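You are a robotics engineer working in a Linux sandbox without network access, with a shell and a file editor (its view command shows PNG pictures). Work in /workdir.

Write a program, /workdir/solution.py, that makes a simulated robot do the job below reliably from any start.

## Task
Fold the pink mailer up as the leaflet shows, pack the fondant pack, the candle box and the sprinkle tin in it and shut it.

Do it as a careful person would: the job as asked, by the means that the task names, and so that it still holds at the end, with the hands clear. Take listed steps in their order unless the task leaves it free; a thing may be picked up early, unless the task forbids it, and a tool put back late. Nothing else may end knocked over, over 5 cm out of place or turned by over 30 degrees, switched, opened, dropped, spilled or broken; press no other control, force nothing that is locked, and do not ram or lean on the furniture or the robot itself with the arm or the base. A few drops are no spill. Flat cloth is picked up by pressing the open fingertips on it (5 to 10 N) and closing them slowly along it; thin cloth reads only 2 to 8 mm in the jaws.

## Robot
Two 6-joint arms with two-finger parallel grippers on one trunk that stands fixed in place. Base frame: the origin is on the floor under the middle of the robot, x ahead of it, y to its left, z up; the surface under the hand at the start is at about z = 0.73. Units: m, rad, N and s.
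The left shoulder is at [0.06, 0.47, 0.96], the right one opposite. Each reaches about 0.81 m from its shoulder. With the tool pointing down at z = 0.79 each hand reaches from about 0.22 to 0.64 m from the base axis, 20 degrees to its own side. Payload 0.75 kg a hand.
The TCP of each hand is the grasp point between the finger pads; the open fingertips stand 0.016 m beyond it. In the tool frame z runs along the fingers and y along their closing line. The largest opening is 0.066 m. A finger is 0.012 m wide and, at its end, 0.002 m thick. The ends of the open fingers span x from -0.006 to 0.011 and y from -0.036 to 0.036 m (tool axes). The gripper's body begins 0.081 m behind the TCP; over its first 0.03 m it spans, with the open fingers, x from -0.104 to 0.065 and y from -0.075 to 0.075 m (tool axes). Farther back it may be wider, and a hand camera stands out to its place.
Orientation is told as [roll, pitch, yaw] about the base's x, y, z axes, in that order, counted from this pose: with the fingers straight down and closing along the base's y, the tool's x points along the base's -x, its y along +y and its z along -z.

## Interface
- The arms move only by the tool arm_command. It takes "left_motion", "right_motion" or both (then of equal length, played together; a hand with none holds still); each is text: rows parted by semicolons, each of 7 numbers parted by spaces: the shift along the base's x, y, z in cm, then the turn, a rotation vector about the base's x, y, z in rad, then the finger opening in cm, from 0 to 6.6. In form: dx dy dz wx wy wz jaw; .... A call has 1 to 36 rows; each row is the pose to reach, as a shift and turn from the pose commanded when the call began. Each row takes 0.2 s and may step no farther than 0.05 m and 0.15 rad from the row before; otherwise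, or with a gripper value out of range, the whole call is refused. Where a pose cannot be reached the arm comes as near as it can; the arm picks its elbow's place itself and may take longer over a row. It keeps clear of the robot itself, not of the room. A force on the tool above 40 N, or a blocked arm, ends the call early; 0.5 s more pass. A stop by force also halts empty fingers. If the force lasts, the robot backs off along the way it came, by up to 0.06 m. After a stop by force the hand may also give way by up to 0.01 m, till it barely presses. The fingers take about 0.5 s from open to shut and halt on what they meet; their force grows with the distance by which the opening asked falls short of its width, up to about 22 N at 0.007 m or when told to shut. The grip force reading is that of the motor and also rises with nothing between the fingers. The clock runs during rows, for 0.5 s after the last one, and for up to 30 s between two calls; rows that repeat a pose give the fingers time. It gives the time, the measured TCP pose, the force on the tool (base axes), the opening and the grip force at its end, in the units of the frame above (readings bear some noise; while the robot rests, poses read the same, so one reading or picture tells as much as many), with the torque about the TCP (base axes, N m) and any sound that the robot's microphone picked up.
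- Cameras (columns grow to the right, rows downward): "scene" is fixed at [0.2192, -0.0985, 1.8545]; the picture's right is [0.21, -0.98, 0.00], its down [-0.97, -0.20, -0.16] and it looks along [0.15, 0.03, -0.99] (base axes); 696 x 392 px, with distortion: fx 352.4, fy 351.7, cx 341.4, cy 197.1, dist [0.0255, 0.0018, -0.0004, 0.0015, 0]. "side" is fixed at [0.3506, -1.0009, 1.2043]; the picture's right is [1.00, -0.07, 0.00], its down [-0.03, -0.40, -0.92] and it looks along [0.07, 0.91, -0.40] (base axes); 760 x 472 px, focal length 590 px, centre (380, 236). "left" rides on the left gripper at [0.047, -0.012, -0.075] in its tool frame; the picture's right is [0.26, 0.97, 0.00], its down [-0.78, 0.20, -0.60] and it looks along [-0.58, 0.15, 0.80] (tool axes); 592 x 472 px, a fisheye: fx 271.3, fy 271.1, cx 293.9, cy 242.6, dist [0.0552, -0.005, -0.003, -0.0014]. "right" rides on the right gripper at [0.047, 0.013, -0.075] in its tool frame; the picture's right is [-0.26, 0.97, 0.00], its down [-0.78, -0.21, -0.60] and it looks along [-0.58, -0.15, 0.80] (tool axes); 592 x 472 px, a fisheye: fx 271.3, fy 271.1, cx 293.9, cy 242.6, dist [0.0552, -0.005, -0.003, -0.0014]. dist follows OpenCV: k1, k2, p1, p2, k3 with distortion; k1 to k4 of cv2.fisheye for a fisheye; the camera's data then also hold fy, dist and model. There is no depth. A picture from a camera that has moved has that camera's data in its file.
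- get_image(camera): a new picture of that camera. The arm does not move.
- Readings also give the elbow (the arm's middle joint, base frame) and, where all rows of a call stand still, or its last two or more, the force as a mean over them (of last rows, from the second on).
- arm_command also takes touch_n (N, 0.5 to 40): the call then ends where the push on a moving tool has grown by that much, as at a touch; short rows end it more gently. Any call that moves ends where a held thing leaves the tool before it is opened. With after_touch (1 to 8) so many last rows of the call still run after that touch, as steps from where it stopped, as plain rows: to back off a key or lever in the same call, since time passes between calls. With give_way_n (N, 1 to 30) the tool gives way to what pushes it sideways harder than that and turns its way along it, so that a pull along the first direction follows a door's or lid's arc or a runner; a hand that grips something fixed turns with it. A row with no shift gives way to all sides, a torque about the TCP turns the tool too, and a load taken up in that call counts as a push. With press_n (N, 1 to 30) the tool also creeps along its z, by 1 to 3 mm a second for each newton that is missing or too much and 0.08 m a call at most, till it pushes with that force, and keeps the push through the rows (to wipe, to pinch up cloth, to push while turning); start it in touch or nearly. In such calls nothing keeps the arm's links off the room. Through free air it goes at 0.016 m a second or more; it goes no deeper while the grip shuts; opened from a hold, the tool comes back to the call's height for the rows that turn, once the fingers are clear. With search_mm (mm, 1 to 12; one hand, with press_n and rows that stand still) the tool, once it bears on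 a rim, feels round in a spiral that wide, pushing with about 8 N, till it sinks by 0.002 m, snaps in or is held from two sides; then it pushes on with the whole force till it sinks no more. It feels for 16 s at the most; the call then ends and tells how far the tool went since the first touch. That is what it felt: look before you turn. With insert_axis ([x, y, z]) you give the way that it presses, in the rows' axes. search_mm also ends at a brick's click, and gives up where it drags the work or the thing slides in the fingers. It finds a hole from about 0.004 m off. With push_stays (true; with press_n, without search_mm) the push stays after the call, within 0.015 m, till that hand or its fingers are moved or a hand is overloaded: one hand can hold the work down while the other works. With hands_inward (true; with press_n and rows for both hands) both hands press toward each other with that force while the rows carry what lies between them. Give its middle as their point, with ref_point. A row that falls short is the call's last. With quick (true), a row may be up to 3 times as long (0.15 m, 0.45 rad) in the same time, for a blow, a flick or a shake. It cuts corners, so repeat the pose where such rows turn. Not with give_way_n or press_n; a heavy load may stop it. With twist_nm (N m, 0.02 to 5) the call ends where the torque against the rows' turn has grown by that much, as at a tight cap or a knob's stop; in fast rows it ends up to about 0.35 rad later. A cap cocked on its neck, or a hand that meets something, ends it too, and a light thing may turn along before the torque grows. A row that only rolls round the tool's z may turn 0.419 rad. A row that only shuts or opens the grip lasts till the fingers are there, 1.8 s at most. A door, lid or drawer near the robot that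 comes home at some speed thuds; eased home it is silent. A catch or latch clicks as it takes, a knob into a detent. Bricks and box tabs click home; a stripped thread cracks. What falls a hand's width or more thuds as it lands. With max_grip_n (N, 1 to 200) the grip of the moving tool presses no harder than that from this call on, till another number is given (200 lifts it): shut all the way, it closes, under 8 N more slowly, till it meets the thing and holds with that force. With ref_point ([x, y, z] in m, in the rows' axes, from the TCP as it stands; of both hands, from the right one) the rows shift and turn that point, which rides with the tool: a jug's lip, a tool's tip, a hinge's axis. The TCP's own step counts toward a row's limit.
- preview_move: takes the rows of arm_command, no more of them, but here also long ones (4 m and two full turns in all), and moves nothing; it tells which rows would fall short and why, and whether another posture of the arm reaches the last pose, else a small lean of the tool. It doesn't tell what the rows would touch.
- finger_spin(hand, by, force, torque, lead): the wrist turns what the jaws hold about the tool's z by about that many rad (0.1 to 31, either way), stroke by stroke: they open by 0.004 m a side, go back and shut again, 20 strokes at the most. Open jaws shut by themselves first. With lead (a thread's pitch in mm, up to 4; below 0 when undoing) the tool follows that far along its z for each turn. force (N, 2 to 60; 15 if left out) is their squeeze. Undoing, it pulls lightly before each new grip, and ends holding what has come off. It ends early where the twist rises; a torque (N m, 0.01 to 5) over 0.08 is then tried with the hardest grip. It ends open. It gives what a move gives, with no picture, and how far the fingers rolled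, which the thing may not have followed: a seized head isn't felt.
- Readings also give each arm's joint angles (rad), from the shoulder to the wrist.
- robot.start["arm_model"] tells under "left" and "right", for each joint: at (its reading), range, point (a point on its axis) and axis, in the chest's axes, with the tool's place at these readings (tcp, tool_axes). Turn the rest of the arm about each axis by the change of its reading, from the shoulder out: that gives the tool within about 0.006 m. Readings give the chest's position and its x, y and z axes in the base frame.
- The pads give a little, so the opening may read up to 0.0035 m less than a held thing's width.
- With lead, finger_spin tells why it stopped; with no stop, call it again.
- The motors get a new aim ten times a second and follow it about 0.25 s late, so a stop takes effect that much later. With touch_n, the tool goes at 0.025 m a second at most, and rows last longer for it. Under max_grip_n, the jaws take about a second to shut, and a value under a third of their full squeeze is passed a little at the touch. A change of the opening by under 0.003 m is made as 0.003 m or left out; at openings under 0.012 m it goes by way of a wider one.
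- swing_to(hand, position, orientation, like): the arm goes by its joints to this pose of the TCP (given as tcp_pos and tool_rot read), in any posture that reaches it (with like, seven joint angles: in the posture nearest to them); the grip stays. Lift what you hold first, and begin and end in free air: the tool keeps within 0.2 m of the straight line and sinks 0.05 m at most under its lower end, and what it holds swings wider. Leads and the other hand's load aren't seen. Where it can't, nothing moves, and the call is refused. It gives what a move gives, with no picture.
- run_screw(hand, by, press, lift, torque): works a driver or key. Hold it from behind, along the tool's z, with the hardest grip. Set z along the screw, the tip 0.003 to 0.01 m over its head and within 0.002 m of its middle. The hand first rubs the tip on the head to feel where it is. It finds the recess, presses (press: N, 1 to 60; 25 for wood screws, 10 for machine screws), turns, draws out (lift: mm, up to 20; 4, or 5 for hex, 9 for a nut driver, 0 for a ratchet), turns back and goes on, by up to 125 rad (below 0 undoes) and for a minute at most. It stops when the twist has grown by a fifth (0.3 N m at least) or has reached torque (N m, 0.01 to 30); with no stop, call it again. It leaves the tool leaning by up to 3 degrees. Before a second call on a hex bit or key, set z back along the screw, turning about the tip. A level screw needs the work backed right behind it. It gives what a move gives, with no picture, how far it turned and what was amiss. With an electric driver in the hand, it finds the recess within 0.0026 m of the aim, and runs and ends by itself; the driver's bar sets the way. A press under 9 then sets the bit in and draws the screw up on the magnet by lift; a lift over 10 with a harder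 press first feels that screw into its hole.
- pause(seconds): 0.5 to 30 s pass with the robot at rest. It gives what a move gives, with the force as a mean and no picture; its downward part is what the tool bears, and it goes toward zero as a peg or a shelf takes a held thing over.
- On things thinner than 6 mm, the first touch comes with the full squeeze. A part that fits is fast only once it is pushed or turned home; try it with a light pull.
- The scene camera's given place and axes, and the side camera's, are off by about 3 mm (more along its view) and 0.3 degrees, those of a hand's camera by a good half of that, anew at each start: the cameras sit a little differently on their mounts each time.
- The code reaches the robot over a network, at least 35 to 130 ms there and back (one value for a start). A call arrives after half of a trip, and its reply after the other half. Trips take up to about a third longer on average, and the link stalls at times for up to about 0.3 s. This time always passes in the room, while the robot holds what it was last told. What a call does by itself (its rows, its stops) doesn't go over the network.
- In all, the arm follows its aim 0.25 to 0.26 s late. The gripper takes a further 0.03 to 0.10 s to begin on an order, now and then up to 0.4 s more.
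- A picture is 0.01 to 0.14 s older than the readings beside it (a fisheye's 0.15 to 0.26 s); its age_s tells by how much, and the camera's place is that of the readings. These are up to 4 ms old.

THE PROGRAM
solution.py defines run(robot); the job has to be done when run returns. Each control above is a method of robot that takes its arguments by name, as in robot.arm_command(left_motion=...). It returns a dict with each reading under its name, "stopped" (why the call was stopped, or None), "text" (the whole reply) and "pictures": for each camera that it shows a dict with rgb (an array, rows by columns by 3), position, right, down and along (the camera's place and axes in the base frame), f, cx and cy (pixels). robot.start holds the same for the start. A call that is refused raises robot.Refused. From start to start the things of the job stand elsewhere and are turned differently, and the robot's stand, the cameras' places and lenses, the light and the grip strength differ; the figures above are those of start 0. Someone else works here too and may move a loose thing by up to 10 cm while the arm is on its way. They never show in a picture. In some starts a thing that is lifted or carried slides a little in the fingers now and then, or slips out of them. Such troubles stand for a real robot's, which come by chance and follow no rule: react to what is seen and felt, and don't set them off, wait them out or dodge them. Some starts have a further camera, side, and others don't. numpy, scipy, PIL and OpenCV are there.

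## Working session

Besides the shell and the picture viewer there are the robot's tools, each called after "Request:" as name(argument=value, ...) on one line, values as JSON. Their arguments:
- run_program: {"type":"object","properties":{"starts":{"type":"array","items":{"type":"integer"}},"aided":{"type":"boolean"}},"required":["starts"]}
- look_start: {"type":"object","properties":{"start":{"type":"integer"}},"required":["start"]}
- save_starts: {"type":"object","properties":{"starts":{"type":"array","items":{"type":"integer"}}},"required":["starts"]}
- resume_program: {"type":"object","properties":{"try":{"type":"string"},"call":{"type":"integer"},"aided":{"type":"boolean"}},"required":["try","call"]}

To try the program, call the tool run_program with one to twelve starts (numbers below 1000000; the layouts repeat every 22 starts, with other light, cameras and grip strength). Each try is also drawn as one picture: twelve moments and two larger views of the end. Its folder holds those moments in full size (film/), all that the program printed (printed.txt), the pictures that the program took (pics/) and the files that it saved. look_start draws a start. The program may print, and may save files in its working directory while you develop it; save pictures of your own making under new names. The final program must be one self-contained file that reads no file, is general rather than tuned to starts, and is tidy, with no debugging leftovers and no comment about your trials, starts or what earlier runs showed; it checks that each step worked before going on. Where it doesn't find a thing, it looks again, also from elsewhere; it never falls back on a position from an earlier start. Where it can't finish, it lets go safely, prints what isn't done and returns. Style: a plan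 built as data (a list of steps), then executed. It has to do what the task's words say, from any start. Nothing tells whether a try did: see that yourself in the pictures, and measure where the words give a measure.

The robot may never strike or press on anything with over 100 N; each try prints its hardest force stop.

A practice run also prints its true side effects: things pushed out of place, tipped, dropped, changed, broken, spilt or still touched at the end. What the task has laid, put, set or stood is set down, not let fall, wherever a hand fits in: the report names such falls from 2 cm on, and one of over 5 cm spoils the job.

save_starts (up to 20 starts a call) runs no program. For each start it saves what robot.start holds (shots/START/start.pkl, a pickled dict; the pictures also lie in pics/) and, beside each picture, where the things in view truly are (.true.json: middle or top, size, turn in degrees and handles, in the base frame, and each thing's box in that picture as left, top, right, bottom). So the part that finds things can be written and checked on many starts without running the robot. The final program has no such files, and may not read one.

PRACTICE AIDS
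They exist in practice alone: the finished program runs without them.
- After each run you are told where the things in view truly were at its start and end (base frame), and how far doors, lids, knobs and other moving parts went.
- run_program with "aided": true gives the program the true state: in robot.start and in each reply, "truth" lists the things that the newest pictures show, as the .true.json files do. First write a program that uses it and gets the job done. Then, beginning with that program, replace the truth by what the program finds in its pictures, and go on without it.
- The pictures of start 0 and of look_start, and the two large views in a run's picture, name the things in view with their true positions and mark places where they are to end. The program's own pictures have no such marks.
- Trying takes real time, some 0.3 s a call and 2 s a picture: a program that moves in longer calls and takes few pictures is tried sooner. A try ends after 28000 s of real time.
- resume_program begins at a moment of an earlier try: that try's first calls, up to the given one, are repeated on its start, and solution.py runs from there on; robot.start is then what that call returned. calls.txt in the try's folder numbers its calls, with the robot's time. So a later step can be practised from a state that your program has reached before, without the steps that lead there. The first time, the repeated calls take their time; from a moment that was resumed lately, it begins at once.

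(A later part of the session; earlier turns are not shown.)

```bash
cd /workdir && cat src/p2.py
```

```text
# ---------------------------------------------------------------- seeing

class View:
    """One picture, with what is needed to match the blank to it."""

    def __init__(self, camera, picture, arm=None):
        self.camera, self.picture, self.rgb = camera, picture, picture['rgb']
        self.rot = nearest_rotation([picture[key] for key in ('right', 'down', 'along')])
        self.position = np.array(picture['position'], float)
        self.chain = arm and arm.chain
        if arm:                                 # a hand's camera is kept in the tool frame
            self.q = arm.q.copy()
            self.rot, self.position = arm.rot.T @ self.rot, arm.rot.T @ (self.position - arm.tcp)
        colour = cv2.GaussianBlur(self.rgb.astype(np.float32), (0, 0), 0.7) + 4
        self.light = colour.mean(2)
        self.pinkness = (colour[..., 0] + colour[..., 2] - 2 * colour[..., 1]) / (3 * self.light)
        pink = (self.pinkness > 0.09) & (self.light > 60)
        level = np.percentile(self.light[pink], 75) if pink.sum() > 200 else 150
        dark = cv2.morphologyEx((self.light < 0.42 * level).astype(np.uint8), cv2.MORPH_OPEN, np.ones((7, 7), np.uint8))
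        self.hidden = cv2.dilate(dark, np.ones((5, 5), np.uint8))

    def pixels(self, local):
        """Where points given in the camera's frame show."""
        p = self.picture
        x, y, z = np.moveaxis(local, -1, 0)
        if p.get('model') == 'fisheye':
            r = np.hypot(x, y) + 1e-12
            angle = np.arctan2(r, z)
            scale = angle * np.polyval([*p['dist'][::-1], 1], np.minimum(angle, 1.3) ** 2) / r
            a, b = scale * x, scale * y
        else:
            a, b = x / z, y / z
            if 'dist' in p:
                k1, k2, p1, p2, k3 = p['dist']
                r2 = a * a + b * b
                scale = np.polyval([k3, k2, k1, 1], r2)
                a, b = (a * scale + 2 * p1 * a * b + p2 * (r2 + 2 * a * a),
                        b * scale + p1 * (r2 + 2 * b * b) + 2 * p2 * a * b)
        return np.stack([p['f'] * a + p['cx'], p.get('fy', p['f']) * b + p['cy']], -1)

    def rays(self, pixels):
        """The unit rays through pixels, in the camera's frame."""
        p = self.picture
        guess = (pixels - (p['cx'], p['cy'])) / p['f']
        for _ in range(6):
            r = np.linalg.norm(guess, axis=-1, keepdims=True) + 1e-12
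            angle = r if p.get('model') == 'fisheye' else np.arctan(r)
            rays = np.concatenate([guess / r * np.sin(angle), np.cos(angle)], -1)
            guess = guess + 0.9 * (pixels - self.pixels(rays)) / p['f']
        return rays

    def sample(self, image, pixels, outside):
        return map_coordinates(image, [pixels[..., 1], pixels[..., 0]], order=1, cval=outside, output=np.float32)


class Tracker:
    """A Kalman filter over the blank's state, the arms' joint offsets and the cameras' mounting errors."""

    def __init__(self):
        n = BLANK.size
        self.offsets = {'left': slice(n, n + 6), 'right': slice(n + 6, n + 12)}
        self.mounts = {name: slice(n + 12 + 6 * k, n + 18 + 6 * k) for k, name in enumerate((*HANDS, 'scene'))}
        self.x = np.zeros(n + 30)
        self.x[2] = TABLE + HALF
        self.cov = np.diag(np.r_[.02, .02, 2e-4, .1, 2e-3, 2e-3, [3e-3] * (n - 6), ([.015] * 3 + [.04] * 3) * 2,
                                 ([.0015] * 3 + [.003] * 3) * 2, [.003, .003, .006], [.005] * 3] ** 2)

    def angle(self, panel):
        return self.x[BLANK.index[panel]] / DEG

    def doubt(self, panel):
        return math.sqrt(self.cov[BLANK.index[panel], BLANK.index[panel]]) / DEG

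    def reset(self, i, value, spread):
        self.x[i], self.cov[i], self.cov[:, i] = value, 0, 0
        self.cov[i, i] = spread ** 2

    def expect(self, panel, degrees, spread):
        self.reset(BLANK.index[panel], degrees * DEG, spread * DEG)

    def loosen(self, shift=0.0, yaw=0.0, panels=(), degrees=0.0):
        """Allows for the blank's having slid, turned or bent by about that much."""
        self.cov[[0, 1, 3], [0, 1, 3]] += vec(shift, shift, yaw * DEG) ** 2
        for panel in panels:
            self.cov[BLANK.index[panel], BLANK.index[panel]] += (degrees * DEG) ** 2

    def arm_moved(self, hand):
        self.cov[self.offsets[hand], self.offsets[hand]] += np.eye(6) * 0.003 ** 2

    def camera(self, view, x=None):
        """The camera's true axes and place, and the twist that each state variable gives it."""
        x = self.x if x is None else x
        twists, origin, frame = np.zeros((len(x), 6)), ZERO, np.eye(3)
        if view.chain:
            origin, frame, points, axes = view.chain.joints(view.q + x[self.offsets[view.camera]])
            twists[self.offsets[view.camera]] = np.c_[axes, np.cross(points, axes)]
        error = x[self.mounts[view.camera]]
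        position = origin + frame @ (view.position + error[:3])
        twists[self.mounts[view.camera]] = np.block([[0 * frame, frame.T], [frame.T, np.cross(position, frame.T)]])
        return frame @ from_rotvec(error[3:]) @ view.rot, position, twists

    def outline(self, view, x):
        """The pixels where pink should end, the outward direction there, and how the state moves them along it."""
        rots, shifts, twists = BLANK.place(x)
        cam, origin, cam_twists = self.camera(view, x)
        rot = rots[BLANK.owner]
        points = np.einsum('nij,nj->ni', rot, BLANK.points) + shifts[BLANK.owner]
        outward, face = np.einsum('nij,nj->ni', rot, BLANK.outward), rot[:, :, 2]
        points += face * HALF * np.sign(np.sum(face * (origin - points), 1))[:, None]
        local = (points - origin) @ cam
        pixels = view.pixels(local)
        slope = np.stack([view.pixels(local + 1e-5 * axis) - pixels for axis in cam], -1) / 1e-5
        along = np.einsum('nij,nj->ni', slope, np.cross(face, outward))
        normal = along[:, ::-1] * (1, -1) / np.linalg.norm(along, axis=1, keepdims=True)
        normal *= np.sign(np.einsum('ni,nij,nj->n', normal, slope, outward))[:, None]
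        size = view.rgb.shape[1::-1]
        ids = np.flatnonzero((local[:, 2] > 0.02) & np.all((pixels > 4) & (pixels < np.array(size) - 5), 1))
        probes = np.concatenate([pixels[ids] + k * normal[ids] for k in (-2.5, -0.4, 1, 2.5)])
        depth, pink = (a.reshape(4, -1) for a in BLANK.cast(rots, shifts, origin, view.rays(probes) @ cam.T))
        in_sight = depth[1] > np.linalg.norm(local[ids], axis=1) - 0.008
        ids = ids[in_sight & pink[0] & pink[1] & ~pink[2] & ~pink[3]]
        gradient = np.einsum('ni,nij->nj', normal[ids], slope[ids])
        lever = np.c_[np.cross(points[ids], gradient), gradient]
        jac = -lever @ cam_twists.T
        jac[:, :BLANK.size] = lever @ twists.T * BLANK.moved_by[BLANK.owner[ids]]
        return pixels[ids], normal[ids], jac, BLANK.owner[ids]

    def match(self, view, x, share):
        """Seeks the edge of the pink near each outline pixel: how far off it is, and how far it was sought."""
        pixels, normal, jac, owner = self.outline(view, x)
        span = np.clip(2.5 * share * np.sqrt(np.sum(jac @ self.cov * jac, 1)), 3, 40)
        steps = np.arange(-2 * int(span.max(initial=3)) - 4, 2 * int(span.max(initial=3)) + 5) / 2
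        line = pixels[:, None] + steps[:, None] * normal[:, None]
        pink, hidden = view.sample(view.pinkness, line, 0), view.sample(view.hidden, line, 1) > 0
        drop, steep = pink[:, :-8] - pink[:, 8:], pink[:, 3:-5] - pink[:, 5:-3]
        steps = steps[4:-4]
        good = (drop > 0.05) & (pink[:, :-8] > 0.07) & ~hidden[:, :-8] & ~hidden[:, 8:] & (abs(steps) <= span[:, None])
        score = good * (drop + 2 * steep) * (1 - 0.3 * (steps / span[:, None]) ** 2)
        shown = ~hidden[:, hidden.shape[1] // 2]
        return np.where(score.max(1) > 0, steps[score.argmax(1)], np.nan), span, jac, owner, shown

    def update(self, *views):
        """Fits the state to pictures. Gives the count of outline points that should show, and of those that fit."""
        prior, x = np.linalg.inv(self.cov), self.x.copy()
        for share in (1, 0.7, 0.5, 0.3, 0.2, 0.1, 0.05, 0):
            off, span, jac, owner, shown = (np.concatenate(a) for a in zip(*(self.match(v, x, share) for v in views)))
            found = ~np.isnan(off)
            step = np.zeros(len(x))
            for _ in range(4):
                scale = span[found] / 3
                weight = 1 / (1 + ((off[found] - jac[found] @ step) / scale) ** 2) ** 2 / (4 * scale)
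                info = prior + jac[found].T * weight @ jac[found]
                step = np.linalg.solve(info, jac[found].T @ (weight * off[found]) + prior @ (self.x - x))
            x += step
        self.x, self.cov = x, np.linalg.inv(info)
        return (np.bincount(owner[chosen], minlength=len(BLANK.names)) for chosen in (shown, shown & (abs(off) < 1.6)))

    def search(self, view):
        """Finds the blank anywhere on the table, folded as it is known to be. Gives how well it fits (0 to 1)."""
        cam, origin, _ = self.camera(view)
        cell = 0.005
        grid = np.stack(np.meshgrid(np.arange(-.15, .95, cell), np.arange(-.85, .55, cell), [TABLE], indexing='ij'), -1)[:, :, 0]
        pixels = view.pixels((grid - origin) @ cam)
        vote = np.where(view.sample(view.pinkness, pixels, 0) > 0.06, 1, -1) * (view.sample(view.hidden, pixels, 1) == 0)
        best = (-np.inf, None)
        for yaw in np.arange(-90, 91, 3) * DEG:
            x = self.x.copy()
            x[3] = yaw
            rots, shifts, _ = BLANK.place(x)
            shape = np.zeros((141, 141), np.uint8)
            for (_, _, _, outline), rot, shift in zip(BLANK.panels.values(), rots, shifts):
                rays = np.array(outline) @ rot[:, :2].T + shift - origin
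                flat = (origin + rays * (TABLE - origin[2]) / rays[:, 2:] - x[:3])[:, 1::-1]
                cv2.fillConvexPoly(shape, np.round(flat / cell + 70).astype(np.int32), 1)
            rim = cv2.dilate(shape, np.ones((9, 9), np.uint8))
            scores = cv2.matchTemplate(vote.astype(np.float32), 2 * shape.astype(np.float32) - rim, cv2.TM_CCORR) / rim.sum()
            row, column = np.unravel_index(scores.argmax(), scores.shape)
            best = max(best, (scores.max(), (*grid[row + 70, column + 70, :2], yaw)))
        for i, value, spread in zip((0, 1, 3), best[1], (0.01, 0.01, 4 * DEG)):
            self.reset(i, value, spread)
        return best[0]
```

```bash
cd /workdir && cat src/p3.py src/p4.py
```

```text
# ---------------------------------------------------------------- moving

Pose = namedtuple('Pose', 'tip rot jaw push')


def pose(point, wrist, eye, jaw=0.0, push=ZERO, finger=None):
    """A hand's pose. With finger, the fingertip on that side is at the point, otherwise the middle of both."""
    rot = tool_axes(wrist, eye)
    if finger is not None:
        point = point - rot[:, 1] * np.sign(rot[:, 1] @ finger) * jaw / 2
    return Pose(point, rot, jaw, push)


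def between(a, b, count):
    """So many poses from just after a up to b."""
    rotation = to_rotvec(b.rot @ a.rot.T)
    return [Pose(a.tip + f * (b.tip - a.tip), from_rotvec(f * rotation) @ a.rot, a.jaw + f * (b.jaw - a.jaw),
                 a.push + f * (b.push - a.push)) for f in np.arange(1, count + 1) / count]


def apart(a, b):
    return np.linalg.norm(b.tip - a.tip), np.linalg.norm(to_rotvec(b.rot @ a.rot.T))


class Arm:
    """One arm. It is led in true places; its orders make up for the joints' offsets, sag, friction and softness."""
    STIFFNESS = vec(75, 185, 210, 80, 120, 20)

    def __init__(self, name, start, tracker):
        self.name, self.tracker = name, tracker
        self.chain = Chain(start['arm_model'][name], np.array(start['chest position']))
        self.read(start)
        self.jaw = self.gap
        self.rest_on_readings()

    def read(self, reply):
        self.tcp = np.array(reply[self.name + '_tcp_pos'])
        self.rot = Rotation.from_euler('xyz', reply[self.name + '_tool_rot']).as_matrix() @ DOWN
        self.q = self.chain.inverse(self.tcp, self.rot, np.array(reply[self.name + '_joint angles'])[Chain.JOINTS], 1e-3, 2)
        self.gap, self.force = reply[self.name + '_finger_gap'], np.array(reply[self.name + '_ft_force'])

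    def rest_on_readings(self):
        self.order = Pose(self.tcp, self.rot, self.jaw, ZERO)
        self.aim, self.push = self.q.copy(), ZERO
        self.heading, self.bias = np.zeros(6), np.zeros(6)

    @property
    def offsets(self):
        return self.tracker.x[self.tracker.offsets[self.name]]

    def pose_at(self, q):
        tcp, rot = self.chain.forward(q + self.offsets)
        return Pose(tcp + rot @ TIP, rot, self.jaw, self.push)

    def next_order(self, goal):
        q = self.chain.inverse(goal.tip - goal.rot @ TIP, goal.rot, self.aim + self.offsets) - self.offsets
        self.heading = np.clip(self.heading + (q - self.aim) / 0.0015, -1, 1)
        self.aim, self.jaw, self.push = q, goal.jaw, goal.push
        points = self.chain.joints(q)[2]
        reach = np.linalg.norm((points[4] - points[1])[:2])
        friction = vec(.0045, .003 + .02 * reach, .007, .003, .003, .003) * self.heading
        sag = vec(0, -.033 * reach, -.009, 0, 0, 0)
        load = self.chain.jacobian(q)[2].T @ np.r_[goal.push, np.cross(goal.rot @ TIP, goal.push)] / self.STIFFNESS
        return Pose(*self.chain.forward(q + friction + sag + load + self.bias), goal.jaw, ZERO)


class Rig:
    """The robot, with the tracker that keeps its hands and the blank in one frame."""

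    def __init__(self, robot):
        self.robot, self.tracker = robot, Tracker()
        self.arms = {hand: Arm(hand, robot.start, self.tracker) for hand in HANDS}

    def call(self, control, **arguments):
        reply = getattr(self.robot, control)(**arguments)
        if 'left_tcp_pos' in reply:
            for arm in self.arms.values():
                arm.read(reply)
        return reply

    def view(self, camera):
        return View(camera, self.call('get_image', camera=camera)['pictures'][camera], self.arms.get(camera))

    def where(self, hand):
        return self.arms[hand].pose_at(self.arms[hand].q)

    def goal(self, hand):
        return self.arms[hand].pose_at(self.arms[hand].aim)

    def move(self, hand, goals, pace=0.04, stay=0, free=False, **options):
        """Goes through the poses, by pace metres a row. A move through free air also trims the arm's bias."""
        arm, last, orders = self.arms[hand], self.goal(hand), []
        order = arm.order
        for goal in goals:
            shift, angle = apart(last, goal)
            rows = max(shift / pace, angle / 0.13, np.linalg.norm(goal.push - last.push) / 3, 0.5)
            for step in between(last, goal, math.ceil(rows)):
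                previous, order = order, arm.next_order(step)
                shift, angle = apart(previous, order)
                orders += between(previous, order, math.ceil(max(shift / 0.049, angle / 0.148, 0.5)))
            last = goal
        orders += [order] * stay
        text = ''
        while orders:
            rows = []
            while orders and len(rows) < 36 and apart(arm.order, orders[0])[1] < 2.6:
                order = orders.pop(0)
                rows.append(np.r_[100 * (order.tip - arm.order.tip), to_rotvec(order.rot @ arm.order.rot.T),
                                  np.clip(100 * order.jaw, 0, 6.6)])
            motion = ';'.join(' '.join('%.4f' % value for value in row) for row in rows)
            reply = self.call('arm_command', **{hand + '_motion': motion}, **options)
            arm.order, text = order, text + reply['text']
            if reply['stopped'] or 'out of reach' in reply['text']:
                arm.rest_on_readings()
                raise Failed('the %s arm stopped short (%s)' % (hand, reply['stopped'] or 'out of reach'))
        if free:
            arm.bias += 0.8 * np.clip(arm.aim - arm.q, -0.02, 0.02) * abs(arm.heading) * (1, 1, 1, 0, 1, 0)
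        self.tracker.arm_moved(hand)
        return text

    def travel(self, hand, goal):
        """Goes through free air to a pose: the tip in a straight line, the wrist's joints the short way."""
        arm, start = self.arms[hand], self.goal(hand)
        q = arm.chain.posture(goal.tip - goal.rot @ TIP, goal.rot)
        if q is None:
            raise Failed('the %s arm cannot reach %s' % (hand, goal.tip.round(2)))
        change = q - arm.offsets - arm.aim
        count = math.ceil(max(abs(change).max() / 0.25, 1))
        path = [step._replace(rot=arm.pose_at(arm.aim + change * (k + 1) / count).rot, push=ZERO)
                for k, step in enumerate(between(start, goal, count))]
        self.move(hand, path, stay=2, free=True)

    def anchor(self, hand):
        """Makes the arm's commanded pose a known one."""
        arm = self.arms[hand]
        tcp, rot = arm.tcp + 0.01 * W, arm.rot
        self.call('swing_to', hand=hand, position=list(tcp), orientation=list(Rotation.from_matrix(rot @ DOWN).as_euler('xyz')),
                  like=list(np.insert(arm.q, 2, 0)))
        arm.rest_on_readings()
        arm.order = Pose(tcp, rot, arm.jaw, ZERO)


# ---------------------------------------------------------------- the job

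SIDES = {'left': 1, 'right': -1}
PARKED = {'left': pose(vec(0.27, 0.22, 0.93), W, -U, OPEN), 'right': pose(vec(0.27, -0.5, 0.93), W, -U, OPEN)}


def other(hand):
    return HANDS[1 - HANDS.index(hand)]


def ramp(x, *knots):
    """Linear interpolation through (x, value) knots."""
    return np.interp(x, *zip(*knots))


class Job:
    """The steps of the job. Their poses are in the mailer's frame."""

    def __init__(self, robot):
        self.rig = Rig(robot)
        self.tracker = self.rig.tracker

    def placed(self, p):
        x = self.tracker.x
        rot = turn(W, x[3])
        return Pose(vec(x[0], x[1], TABLE) + rot @ p.tip, rot @ p.rot, p.jaw, rot @ p.push)

    def local(self, p):
        x = self.tracker.x
        rot = turn(W, -x[3])
        return Pose(rot @ (p.tip - vec(x[0], x[1], TABLE)), rot @ p.rot, p.jaw, rot @ p.push)

    def spot(self, panel, u, v, w=0.0, folds=None):
        """Where a point of the flat blank is with the creases as they are, or as given."""
        x = self.tracker.x.copy()
        x[:6] = 0, 0, HALF, 0, 0, 0
        for name, degrees in (folds or {}).items():
            x[BLANK.index[name]] = degrees * DEG
        rots, shifts, _ = BLANK.place(x)
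        k = BLANK.names.index(panel)
        return rots[k] @ vec(u, v, w) + shifts[k]

    def go(self, hand, *poses, **options):
        return self.rig.move(hand, [self.placed(p) for p in poses], **options)

    def travel(self, hand, *poses):
        for p in poses:
            self.rig.travel(hand, self.placed(p))

    def shift(self, hand, by, **options):
        """Lets off any push and moves by so much."""
        p = self.local(self.rig.goal(hand))._replace(push=ZERO)
        self.go(hand, p, p._replace(tip=p.tip + by), **options)

    def park(self, hand):
        self.rig.travel(hand, PARKED[hand])

    def wait(self, seconds):
        self.rig.call('pause', seconds=seconds)

    def look(self, *cameras):
        return self.tracker.update(*(self.rig.view(camera) for camera in cameras))

    # ------------------------------------------------------------ basic moves

    def hold(self, hand, u, v, wrist, eye, jaw=0.05, force=18):
        """Pins the blank to the table under the fingertips."""
        def at(w, push=ZERO):
            return pose(vec(u, v, w), wrist, eye, jaw, push)

        touch = 2 * HALF + 0.005 * math.sqrt(1 - wrist[2] ** 2)
        self.travel(hand, at(0.1))
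        self.look(hand)
        self.go(hand, at(0.02), free=True, stay=1)
        self.go(hand, at(touch), at(touch, -force * W), pace=0.008, stay=1)

    def hold_left_wall(self, u, v):
        towards = turn(W, 12 * DEG) @ V
        self.hold('left', u, v, lean(towards, 38), towards)

    def let_go(self, hand):
        self.shift(hand, 0.1 * W)

    def meet_edge(self, hand, at, edge, outward, gap=0.006):
        """Sets one fingertip on the table beside an edge and slides it up to the edge. Gives the table's height."""
        start = edge + gap * outward
        self.travel(hand, at(start + 0.07 * W))
        self.look(hand)
        self.go(hand, at(start + 0.012 * W), free=True, stay=2)
        self.look(hand)
        self.go(hand, at(start + 0.004 * W), at(start, -3 * W), pace=0.003, stay=2)
        floor = (self.local(self.rig.where(hand)).tip - at(start).tip)[2] * W
        self.go(hand, at(start + floor), at(edge + floor), pace=0.002, stay=1)
        return floor

    def slide(self, grip, *places, force=12):
        """Drags the blank under the right hand's fingertips through places (x, y, yaw)."""
        self.hold('right', *grip, force=force)
        held, x, path = self.local(self.rig.goal('right')), self.tracker.x, []
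        for place in places:
            start, change = x[[0, 1, 3]], place - x[[0, 1, 3]]
            for f in np.linspace(0, 1, 7):
                x[[0, 1, 3]] = start + f * change
                p = self.placed(held)
                path.append(p._replace(push=p.push + 0.3 * force * unit(vec(*change[:2], 1e-3))))
        self.rig.move('right', path, pace=0.012, stay=1)
        self.let_go('right')
        self.tracker.search(self.rig.view('scene'))
        self.look('scene', 'right')

    # ------------------------------------------------------------ front and back wall

    def lift_back_wall(self):
        """Lifts the wall by friction on the top edge of its ear, from the gap between the ear and the wing."""
        def at(point, push=ZERO, degrees=0):
            tilt, jaw = ramp(degrees, (30, 10), (75, -5)), ramp(degrees, (30, OPEN), (75, 0.05))
            return pose(point, lean(outward, tilt), np.cross(outward, W), jaw, push, finger=outward)

        outward = turn(W, -8 * DEG) @ U
        self.hold_left_wall(-0.048, 0.118)
        floor = self.meet_edge('right', at, vec(0.1293, 0.104, 0), unit(vec(0.6, 0.8, 0)), 0.01)
        path = []
        for degrees in (0, 5, 15, 30, 45, 60, 75):
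            c, s = cos_sin(degrees)
            push = ramp(degrees, (15, 15), (45, 10), (75, 6)) * vec(-c, 0, -s) + min(degrees / 5, 3) * vec(-s, 0, c)
            point = self.spot('back', 0.1293, 0.104, -HALF, {'back': degrees})
            path.append(self.tag(at(point + floor, push, degrees), back=degrees))
        self.go('right', *path, pace=0.004)
        self.wait(5)
        self.shift('right', vec(-0.005, 0, 0.03), pace=0.01)
        self.tracker.expect('back', 40, 15)
        self.tracker.loosen(0.003, 1.5, ('lid', 'left wing', 'left back ear'), 4)
        self.shift('right', vec(-0.02, -0.12, 0.06), stay=2)
        self.let_go('left')

    def crease_back_wall(self, to):
        """Folds the wall, by its lid, far enough over that it springs back to upright."""
        def at(degrees, clear=0.0):
            folds = {'back': degrees, 'lid': 0, 'tuck': 0}
            if degrees <= 105:
                point = self.spot('tuck', 0.314, 0.02, 0, folds) + vec(0.011 + clear, 0, -0.02)
            else:
                point = self.spot('tuck', ramp(degrees, (110, 0.294), (145, 0.24)), 0.02, -0.006 - clear, folds)
            return self.tag(pose(point, lean(-U - V, ramp(degrees, (40, 20), (80, 0))), -U), back=degrees)

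        self.hold_left_wall(0, 0.205)
        now = self.tracker.angle('back') + 0.7 * self.tracker.angle('lid')
        first = at(now, 0.02)
        self.travel('right', first._replace(tip=vec(0.05, -0.2, first.tip[2] + 0.06)), first._replace(tip=first.tip + 0.05 * W))
        self.go('right', first, *(at(d) for d in np.linspace(now, to + 6, 12)), pace=0.02)
        self.wait(8)
        self.go('right', *(at(d, 0.015) for d in np.linspace(to, 75, 6)), pace=0.03)
        self.tracker.expect('back', 0.59 * to, 6)
        self.tracker.loosen(0.003, 1.5, ('lid', 'tuck'), 3)
        self.shift('right', 0.05 * W)
        self.shift('right', vec(-0.1, -0.2, 0))
        self.let_go('left')

    def lift_front_wall(self):
        def at(point, push=ZERO):
            return pose(point, lean(towards, 33), np.cross(W, towards), 0.02, push, finger=towards)

        towards = unit(V - 0.8 * U)
        self.hold('right', 0.0, 0.03, lean(-V, 36), -V)
        floor = self.meet_edge('left', at, vec(-0.136, 0.075, 0), -U)
        path = []
        for degrees in (0, 5, 15, 30, 45, 60, 75):
            c, s = cos_sin(degrees)
            push = ramp(degrees, (15, 15), (45, 8), (90, 5)) * vec(c, 0, -s) + min(degrees / 5, 3) * vec(s, 0, c)
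            point = self.spot('front', -0.132, 0.075, -HALF, {'front': degrees}) - 0.004 * U
            path.append(self.tag(at(point + floor, push), front=degrees))
        self.go('left', *path, pace=0.004)
        self.wait(5)
        self.shift('left', vec(-0.01, 0.01, 0.03), pace=0.01)
        self.tracker.expect('front', 42, 15)
        self.tracker.loosen(0.003, 1.5)
        self.shift('left', vec(0, 0.1, 0.03), stay=2)
        self.let_go('right')

    def crease_front_wall(self, to):
        def at(degrees, clear=0.0):
            if degrees <= 100:
                point = self.spot('front', -0.132, 0.04, 0, {'front': degrees}) + vec(-0.008 - clear, 0, -0.015)
            else:
                point = self.spot('front', -0.119, 0.04, -0.006 - clear, {'front': degrees})
            return self.tag(pose(point, lean(-U, 12), U), front=degrees)

        self.hold_left_wall(0, 0.205)
        now = self.tracker.angle('front')
        first = at(now, 0.012)
        self.travel('right', first._replace(tip=first.tip * (1, 1, 0) + 0.12 * W))
        self.look('right')
        self.go('right', first, *(at(d) for d in np.linspace(now, to, 9)), pace=0.012)
        self.wait(8)
        self.go('right', *(at(d, 0.008) for d in np.linspace(to, 70, 5)), pace=0.02)
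        self.tracker.expect('front', 0.59 * to, 6)
        self.tracker.loosen(0.003, 1.5)
        self.shift('right', 0.07 * W)
        self.let_go('left')

    def tag(self, p, **folds):
        return p
```

```bash
cd /workdir && cat src/dev.py chk.py c1.py build.sh last.sh mont.py
```

```text
# ---------------------------------------------------------------- dev harness
import pickle, os, traceback
np.set_printoptions(precision=1, suppress=True, linewidth=200)
LOG = open('log.txt', 'w')
def log(*a): print(*a, file=LOG, flush=True)
TRUE = {'front': 'front wall', 'back': 'back wall', 'lid': 'lid', 'tuck': 'tuck flap'}
for _s in HANDS: TRUE.update({_s + ' front ear': _s + ' front ear', _s + ' back ear': _s + ' back ear', _s + ' wing': _s + ' lid wing', _s + ' outer': _s + ' outer wall', _s + ' top': _s + ' wall top', _s + ' inner': _s + ' inner wall'})
def short(n): return ''.join(w[0] for w in n.split()) if ' ' in n else n
class DevRig(Rig):
    n = 0; verbose = True
    def call(s, control, **a):
        r = Rig.call(s, control, **a); s.n += 1; s.time = r.get('time_s', 0)
        if control == 'get_image':
            for t in r.get('truth', []): s.T[t['name'].replace('pink mailer ', '')] = t; s.fresh.add(t['name'].replace('pink mailer ', ''))
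        for l in r.get('text', '').split('\n'):
            if 'ound' in l and 'none' not in l.lower(): log('   SOUND', l)
        return r
    def view(s, camera):
        v = Rig.view(s, camera); arm = s.arms.get(camera); s.nv = getattr(s, 'nv', 0) + 1
        s.saved.append(dict(n=s.n, camera=camera, picture=v.picture, arm=arm and dict(q=arm.q, tcp=arm.tcp, rot=arm.rot), x=s.tracker.x.copy(), cov=s.tracker.cov.copy(), T=dict(s.T)))
        return v
class Dev(Job):
    def __init__(s, robot, state=None):
        st = dict(robot.start)
        if state:
            S = pickle.load(open('/workdir/runs/' + state, 'rb')); robot.start['arm_model'] = S['model']; robot.start.setdefault('chest position', S['chest'])
            for k, v in S['read'].items(): robot.start.setdefault(k, v)
        Job.__init__(s, robot); r = s.rig; r.__class__ = DevRig; r.T = {}; r.fresh = set(); r.saved = []; s.start = robot.start
        if state:
            s.tracker.x[:], s.tracker.cov = S['x'], S['cov']; r.n = S['n']; r.T = S['T']; s.__dict__.update(S['job'])
            for h in HANDS: r.arms[h].__dict__.update(S['arms'][h])
    def mark(s, name):
        r = s.rig
        pickle.dump(dict(model=s.start['arm_model'], chest=s.start['chest position'], read={k: v for k, v in s.start.items() if k.startswith(('left_', 'right_'))}, x=s.tracker.x, cov=s.tracker.cov, n=r.n, T=r.T,
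                         job={k: v for k, v in s.__dict__.items() if k not in ('rig', 'tracker', 'start')},
                         arms={h: {k: v for k, v in a.__dict__.items() if k not in ('tracker', 'chain')} for h, a in r.arms.items()}), open('s%d.pkl' % r.n, 'wb'))
        log('== MARK', name, 'call', r.n, 't=%.0f' % getattr(r, 'time', 0))
    def truth(s, pics=('side',), adopt=False, tag=''):
        r = s.rig; r.fresh = set()
        for c in pics: r.call('get_image', camera=c)
        m = r.T.get('pink mailer')
        if not m: return
        ang = {n: r.T[t]['now'] for n, t in TRUE.items() if t in r.fresh}
        log('   TRUE' + tag, '(%.3f %.3f %d)' % (*m['centre'][:2], m['yaw'] + 90), 'tilt %d' % m['tilt'] if m['tilt'] else '', ' '.join('%s=%.0f' % (short(n), d) for n, d in ang.items() if abs(d) > 1.5))
        if adopt:
            for n, d in ang.items(): s.tracker.expect(n, d, 1.0)
    def look(s, *cameras):
        s.rig.fresh = set(); shown, ok = Job.look(s, *cameras); r = s.rig; m = r.T.get('pink mailer'); x = s.tracker.x; e = ''
        if m:
            d = np.r_[(x[:2] - m['centre'][:2]) * 1000, x[3] / DEG - m['yaw'] - 90]
            e = (str(d) if abs(d).max() > 5 else '') + ' ' + ' '.join('%s %.0f/%.0f' % (short(n), s.tracker.angle(n), r.T[t]['now']) for n, t in TRUE.items() if t in r.fresh and abs(s.tracker.angle(n) - r.T[t]['now']) > 2.5)
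        if e.strip() or ok.sum() < .75 * shown.sum() or ok.sum() < 40: log('   look', '+'.join(cameras), '%d/%d' % (ok.sum(), shown.sum()), e)
        return shown, ok
    def go(s, hand, *poses, **o):
        t = Job.go(s, hand, *poses, **o)
        if s.rig.verbose and (np.any(poses[-1].push) or o.get('pace', 1) < .015): s.show(hand)
        return t
    def show(s, hand):
        w, g = s.local(s.rig.where(hand)), s.local(s.rig.goal(hand)); a = s.rig.arms[hand]
        log('   ', hand[0], (w.tip * 1000).round(0), 'err', (w.tip - g.tip) * 1000, 'F', (turn(W, -s.tracker.x[3]) @ a.force).round(0), 'gap %.0f' % (a.gap * 1000))
    def begin(s):
        for h in ('right', 'left'): s.rig.anchor(h)
        for h in HANDS: s.park(h)
        v = s.rig.view('scene'); q = s.tracker.search(v); s.tracker.update(v); s.look('left', 'right')
def run(robot):
    j = Dev(robot, STATE)
    try: script(j)
    except Failed as e: log('FAILED', e, traceback.format_exc().split('\n')[-6:-2:2])
    finally: pickle.dump(j.rig.saved, open('views.pkl', 'wb'))
"""design checker: ideal execution with clearance checks.  from chk import *; j=Check(cx,cy,a); j.step(); j.report()"""
import pickle,types,sys
from scipy.spatial import cKDTree
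for f in ('p1','p2','p3','p4'): exec(compile(open('/workdir/src/%s.py'%f).read(),f,'exec'))
np.set_printoptions(precision=2,suppress=True,linewidth=200)
def _box(x,y,z,d=0.008):
    g=[np.linspace(a,b,max(2,int(abs(b-a)/d)+1)) for a,b in (x,y,z)]; P=np.stack(np.meshgrid(*g,indexing='ij'),-1); m=np.ones(P.shape[:3],bool); m[1:-1,1:-1,1:-1]=0; return P[m]
PARTS={'rail':_box((-.03,.03),(-.075,.075),(-.111,-.081)),'d405':_box((-.104,-.03),(-.025,.025),(-.13,-.081)),'eye':_box((.03,.065),(-.03,.03),(-.10,-.062)),'wrist':_box((-.03,.03),(-.04,.04),(-.22,-.111))}
def cloud(gap):
    P=[];L=[]
    for s in (1,-1):
        for d in np.arange(0,0.098,0.004):
            e=min(d,.06); t=.002+e*.38
            q=[(x,s*(gap/2+y),.016-d) for x in np.linspace(-.001-min(d*.14+max(0,d-.04)*.5,.025),.0085+e*.31,3+int(d/.008)) for y in (0,t)]; P+=q; L+=['tip' if d<.025 else 'finger']*len(q)
    for k,v in PARTS.items(): P+=list(v); L+=[k]*len(v)
    return np.array(P),np.array(L)
CL={}
TAGS={}
class Stub:
    def __init__(s): s.start=pickle.load(open('/workdir/shots/0/start.pkl','rb'))
class CRig(Rig):
    def call(s,*a,**k): return {'text':'','stopped':None}
    def where(s,h): return s.goal(h)
    def move(s,hand,goals,pace=0.04,stay=0,free=False,**o):
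        arm=s.arms[hand]; last=s.goal(hand); f=sys._getframe()
        while f.f_code.co_name in ('move','go','travel','shift','<lambda>','let_go','park'): f=f.f_back
        key='%s:%d %s'%(f.f_code.co_name,f.f_lineno,hand[0]); x=s.tracker.x; self_x=x.copy()
        for g in goals:
            sh,an=apart(last,g); n=math.ceil(max(sh/.015,an/.2,.5)); x0=x.copy(); tag=TAGS.get(id(g.tip),(None,{}))[1]
            for k,p in enumerate(between(last,g,n)):
                for nm,d in tag.items(): i=BLANK.index[nm]; x[i]=x0[i]+(d*DEG-x0[i])*(k+1)/n
                q0=arm.aim; arm.next_order(p); arm.q=arm.aim; arm.gap=arm.jaw; s.job.check(key,hand,p,tag,abs(arm.aim-q0).max())
            last=g
        return ''
class Check(Job):
    def __init__(s,cx,cy,a,**ang):
        s.rig=CRig(Stub()); s.rig.job=s; s.tracker=s.rig.tracker; s.tracker.x[[0,1,3]]=cx,cy,a*DEG; s.bad={}; s.set(**ang)
        for h,arm in s.rig.arms.items(): p=PARKED[h]; arm.q=arm.aim=arm.chain.posture(p.tip-p.rot@TIP,p.rot)
    def set(s,**ang):
        for k,d in ang.items(): s.tracker.expect(k.replace('_',' '),d,1)
    def tag(s,p,**folds): p=p._replace(tip=p.tip.copy()); TAGS[id(p.tip)]=(p,{k.replace('_',' '):v for k,v in folds.items()}); return p
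    def placed(s,p):
        q=Job.placed(s,p)
        if id(p.tip) in TAGS: TAGS[id(q.tip)]=(q,TAGS[id(p.tip)][1])
        return q
    def look(s,*c): return np.ones(17)*50,np.ones(17)*50
    def pts(s,h):
        arm=s.rig.arms[h]; k=round(arm.jaw*200)
        if k not in CL: CL[k]=cloud(k/200)
        p,R,J,_=arm.chain.joints(arm.aim); return CL[k][0]@R.T+p,CL[k][1],np.linspace(J[2],J[4],14),J
    def check(s,key,h,p,tag,dq):
        b=s.bad.setdefault(key,{}); at=(' @%d'%list(tag.values())[0]) if tag else ''
        def note(k,v):
            if v<b.get(k,(9e9,))[0]: b[k]=(v,at)
        arm=s.rig.arms[h]; q=arm.aim; P,L,F,J=s.pts(h); r=np.linalg.norm(J[4]-J[1]); e=np.linalg.norm(s.rig.goal(h).tip-p.tip)
        if r>.585 or e>1e-3: note('REACH',-(r+e)*1000)
        m=np.minimum(q-arm.chain.limits[:,0],arm.chain.limits[:,1]-q)
        if m.min()<.1: note('LIMIT%d'%m.argmin(),m.min()/DEG)
        if q[4]<.25: note('q5',q[4]/DEG)
        d=np.linalg.norm(np.maximum(np.c_[P[:,0]-.18,np.abs(P[:,2]-.803)-.03],0),axis=1)
        if d.min()<.012: note('plate-'+L[d.argmin()],d.min()*1000)
        body=(L!='tip')&(L!='finger'); d=P[body,2].min()-TABLE
        if d<.012: note('table',d*1000)
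        P2,L2,F2,_=s.pts(other(h)); T=cKDTree(P); d,i=T.query(P2,distance_upper_bound=.02)
        if d.min()<.015: note('hands %s-%s'%(L[i[d.argmin()]],L2[d.argmin()]),d.min()*1000)
        d=min(T.query(F2)[0].min(),cKDTree(P2).query(F)[0].min())-.035
        if d<.015: note('forearm',d*1000)
        rots,shifts,_=BLANK.place(s.tracker.x); PP=np.vstack([P,F]); LL=np.r_[L,['forearm']*len(F)]; pad=(LL=='forearm')*.035
        for nm,pl,R,t in zip(BLANK.names,BLANK.planes,rots,shifts):
            d=(((PP-t)@R)@pl[:,:3].T-pl[:,3]).max(1)-pad; flat=abs(R[2,2])>.99 and t[2]<.74
            d[(LL=='tip')&(flat or any(nm==k or k in nm or (k=='back' and nm in('lid','tuck')) or k[:5] in('left ','right') and k.split()[1] in('inner','outer') and nm.split()[-1] in('inner','outer','top') for k in tag))]=1
            if d.min()<.006: note('%s/%s'%(nm,LL[d.argmin()]),d.min()*1000)
    def report(s):
        for k,b in s.bad.items():
            if b: print(' ',k,'; '.join('%s %.0f%s'%(n,v,at) for n,(v,at) in b.items()))
        s.bad={}
from chk import *
for c in ((.35,-.265,0),(.34,-.305,0)):
    j=Check(*c); print(c)
    try: j.lift_back_wall(); j.crease_back_wall(144); j.tracker.x[0]=.385; j.lift_front_wall(); j.crease_front_wall(144)
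    except Failed as e: print(e)
    j.report()
cd /workdir; cat src/p1.py src/p2.py src/p3.py src/p4.py src/dev.py e.py > solution.py; python3 -m py_compile solution.py
d=$(ls -d /workdir/runs/* | sort -V | tail -1); cat $d/log.txt $d/printed.txt
import sys,glob,cv2,numpy as np
# usage: mont.py pattern cols scale [x0 y0 x1 y1] [run]  (env R=run dir, I=python slice)
import os
d=os.environ.get('R') or sorted(glob.glob('/workdir/runs/*'),key=lambda x:int(os.path.basename(x).split('_')[0]))[-1]
f=sorted(sum([glob.glob(d+'/pics/*%s.png'%p) for p in sys.argv[1].split(',')],[]),key=lambda x:int(os.path.basename(x).split('_')[0]))
f=[x for x in f if not os.path.basename(x).startswith('000')]
if os.environ.get('I'): f=eval('f[%s]'%os.environ['I']) if ':' in os.environ['I'] else [f[i] for i in eval(os.environ['I']+',')]
cols=int(sys.argv[2]); sc=float(sys.argv[3]); ims=[]
for x in f:
    i=cv2.imread(x); hand=x.endswith('left.png') or x.endswith('right.png')
    if hand: i=cv2.rotate(i,cv2.ROTATE_180)
    elif len(sys.argv)>7: a=[int(k) for k in sys.argv[4:8]]; i=i[a[1]:a[3],a[0]:a[2]]
    i=cv2.resize((255*(i/255.)**0.75).astype(np.uint8),None,fx=sc,fy=sc,interpolation=cv2.INTER_AREA if sc<1 else cv2.INTER_CUBIC)
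    if ims and i.shape!=ims[0].shape:
        H,W=ims[0].shape[:2]; k=min(H/i.shape[0],W/i.shape[1]); i=cv2.resize(i,None,fx=k,fy=k,interpolation=cv2.INTER_AREA)[:H,:W]; o=ims[0]*0; o[:i.shape[0],:i.shape[1]]=i; i=o
    cv2.putText(i,os.path.basename(x)[:-4],(3,14),0,0.5,(0,255,255),1); ims.append(i)
while len(ims)%cols: ims.append(ims[0]*0)
o=np.vstack([np.hstack(ims[k:k+cols]) for k in range(0,len(ims),cols)]); cv2.imwrite('/workdir/v/a.png',o); print(d,o.shape)
```

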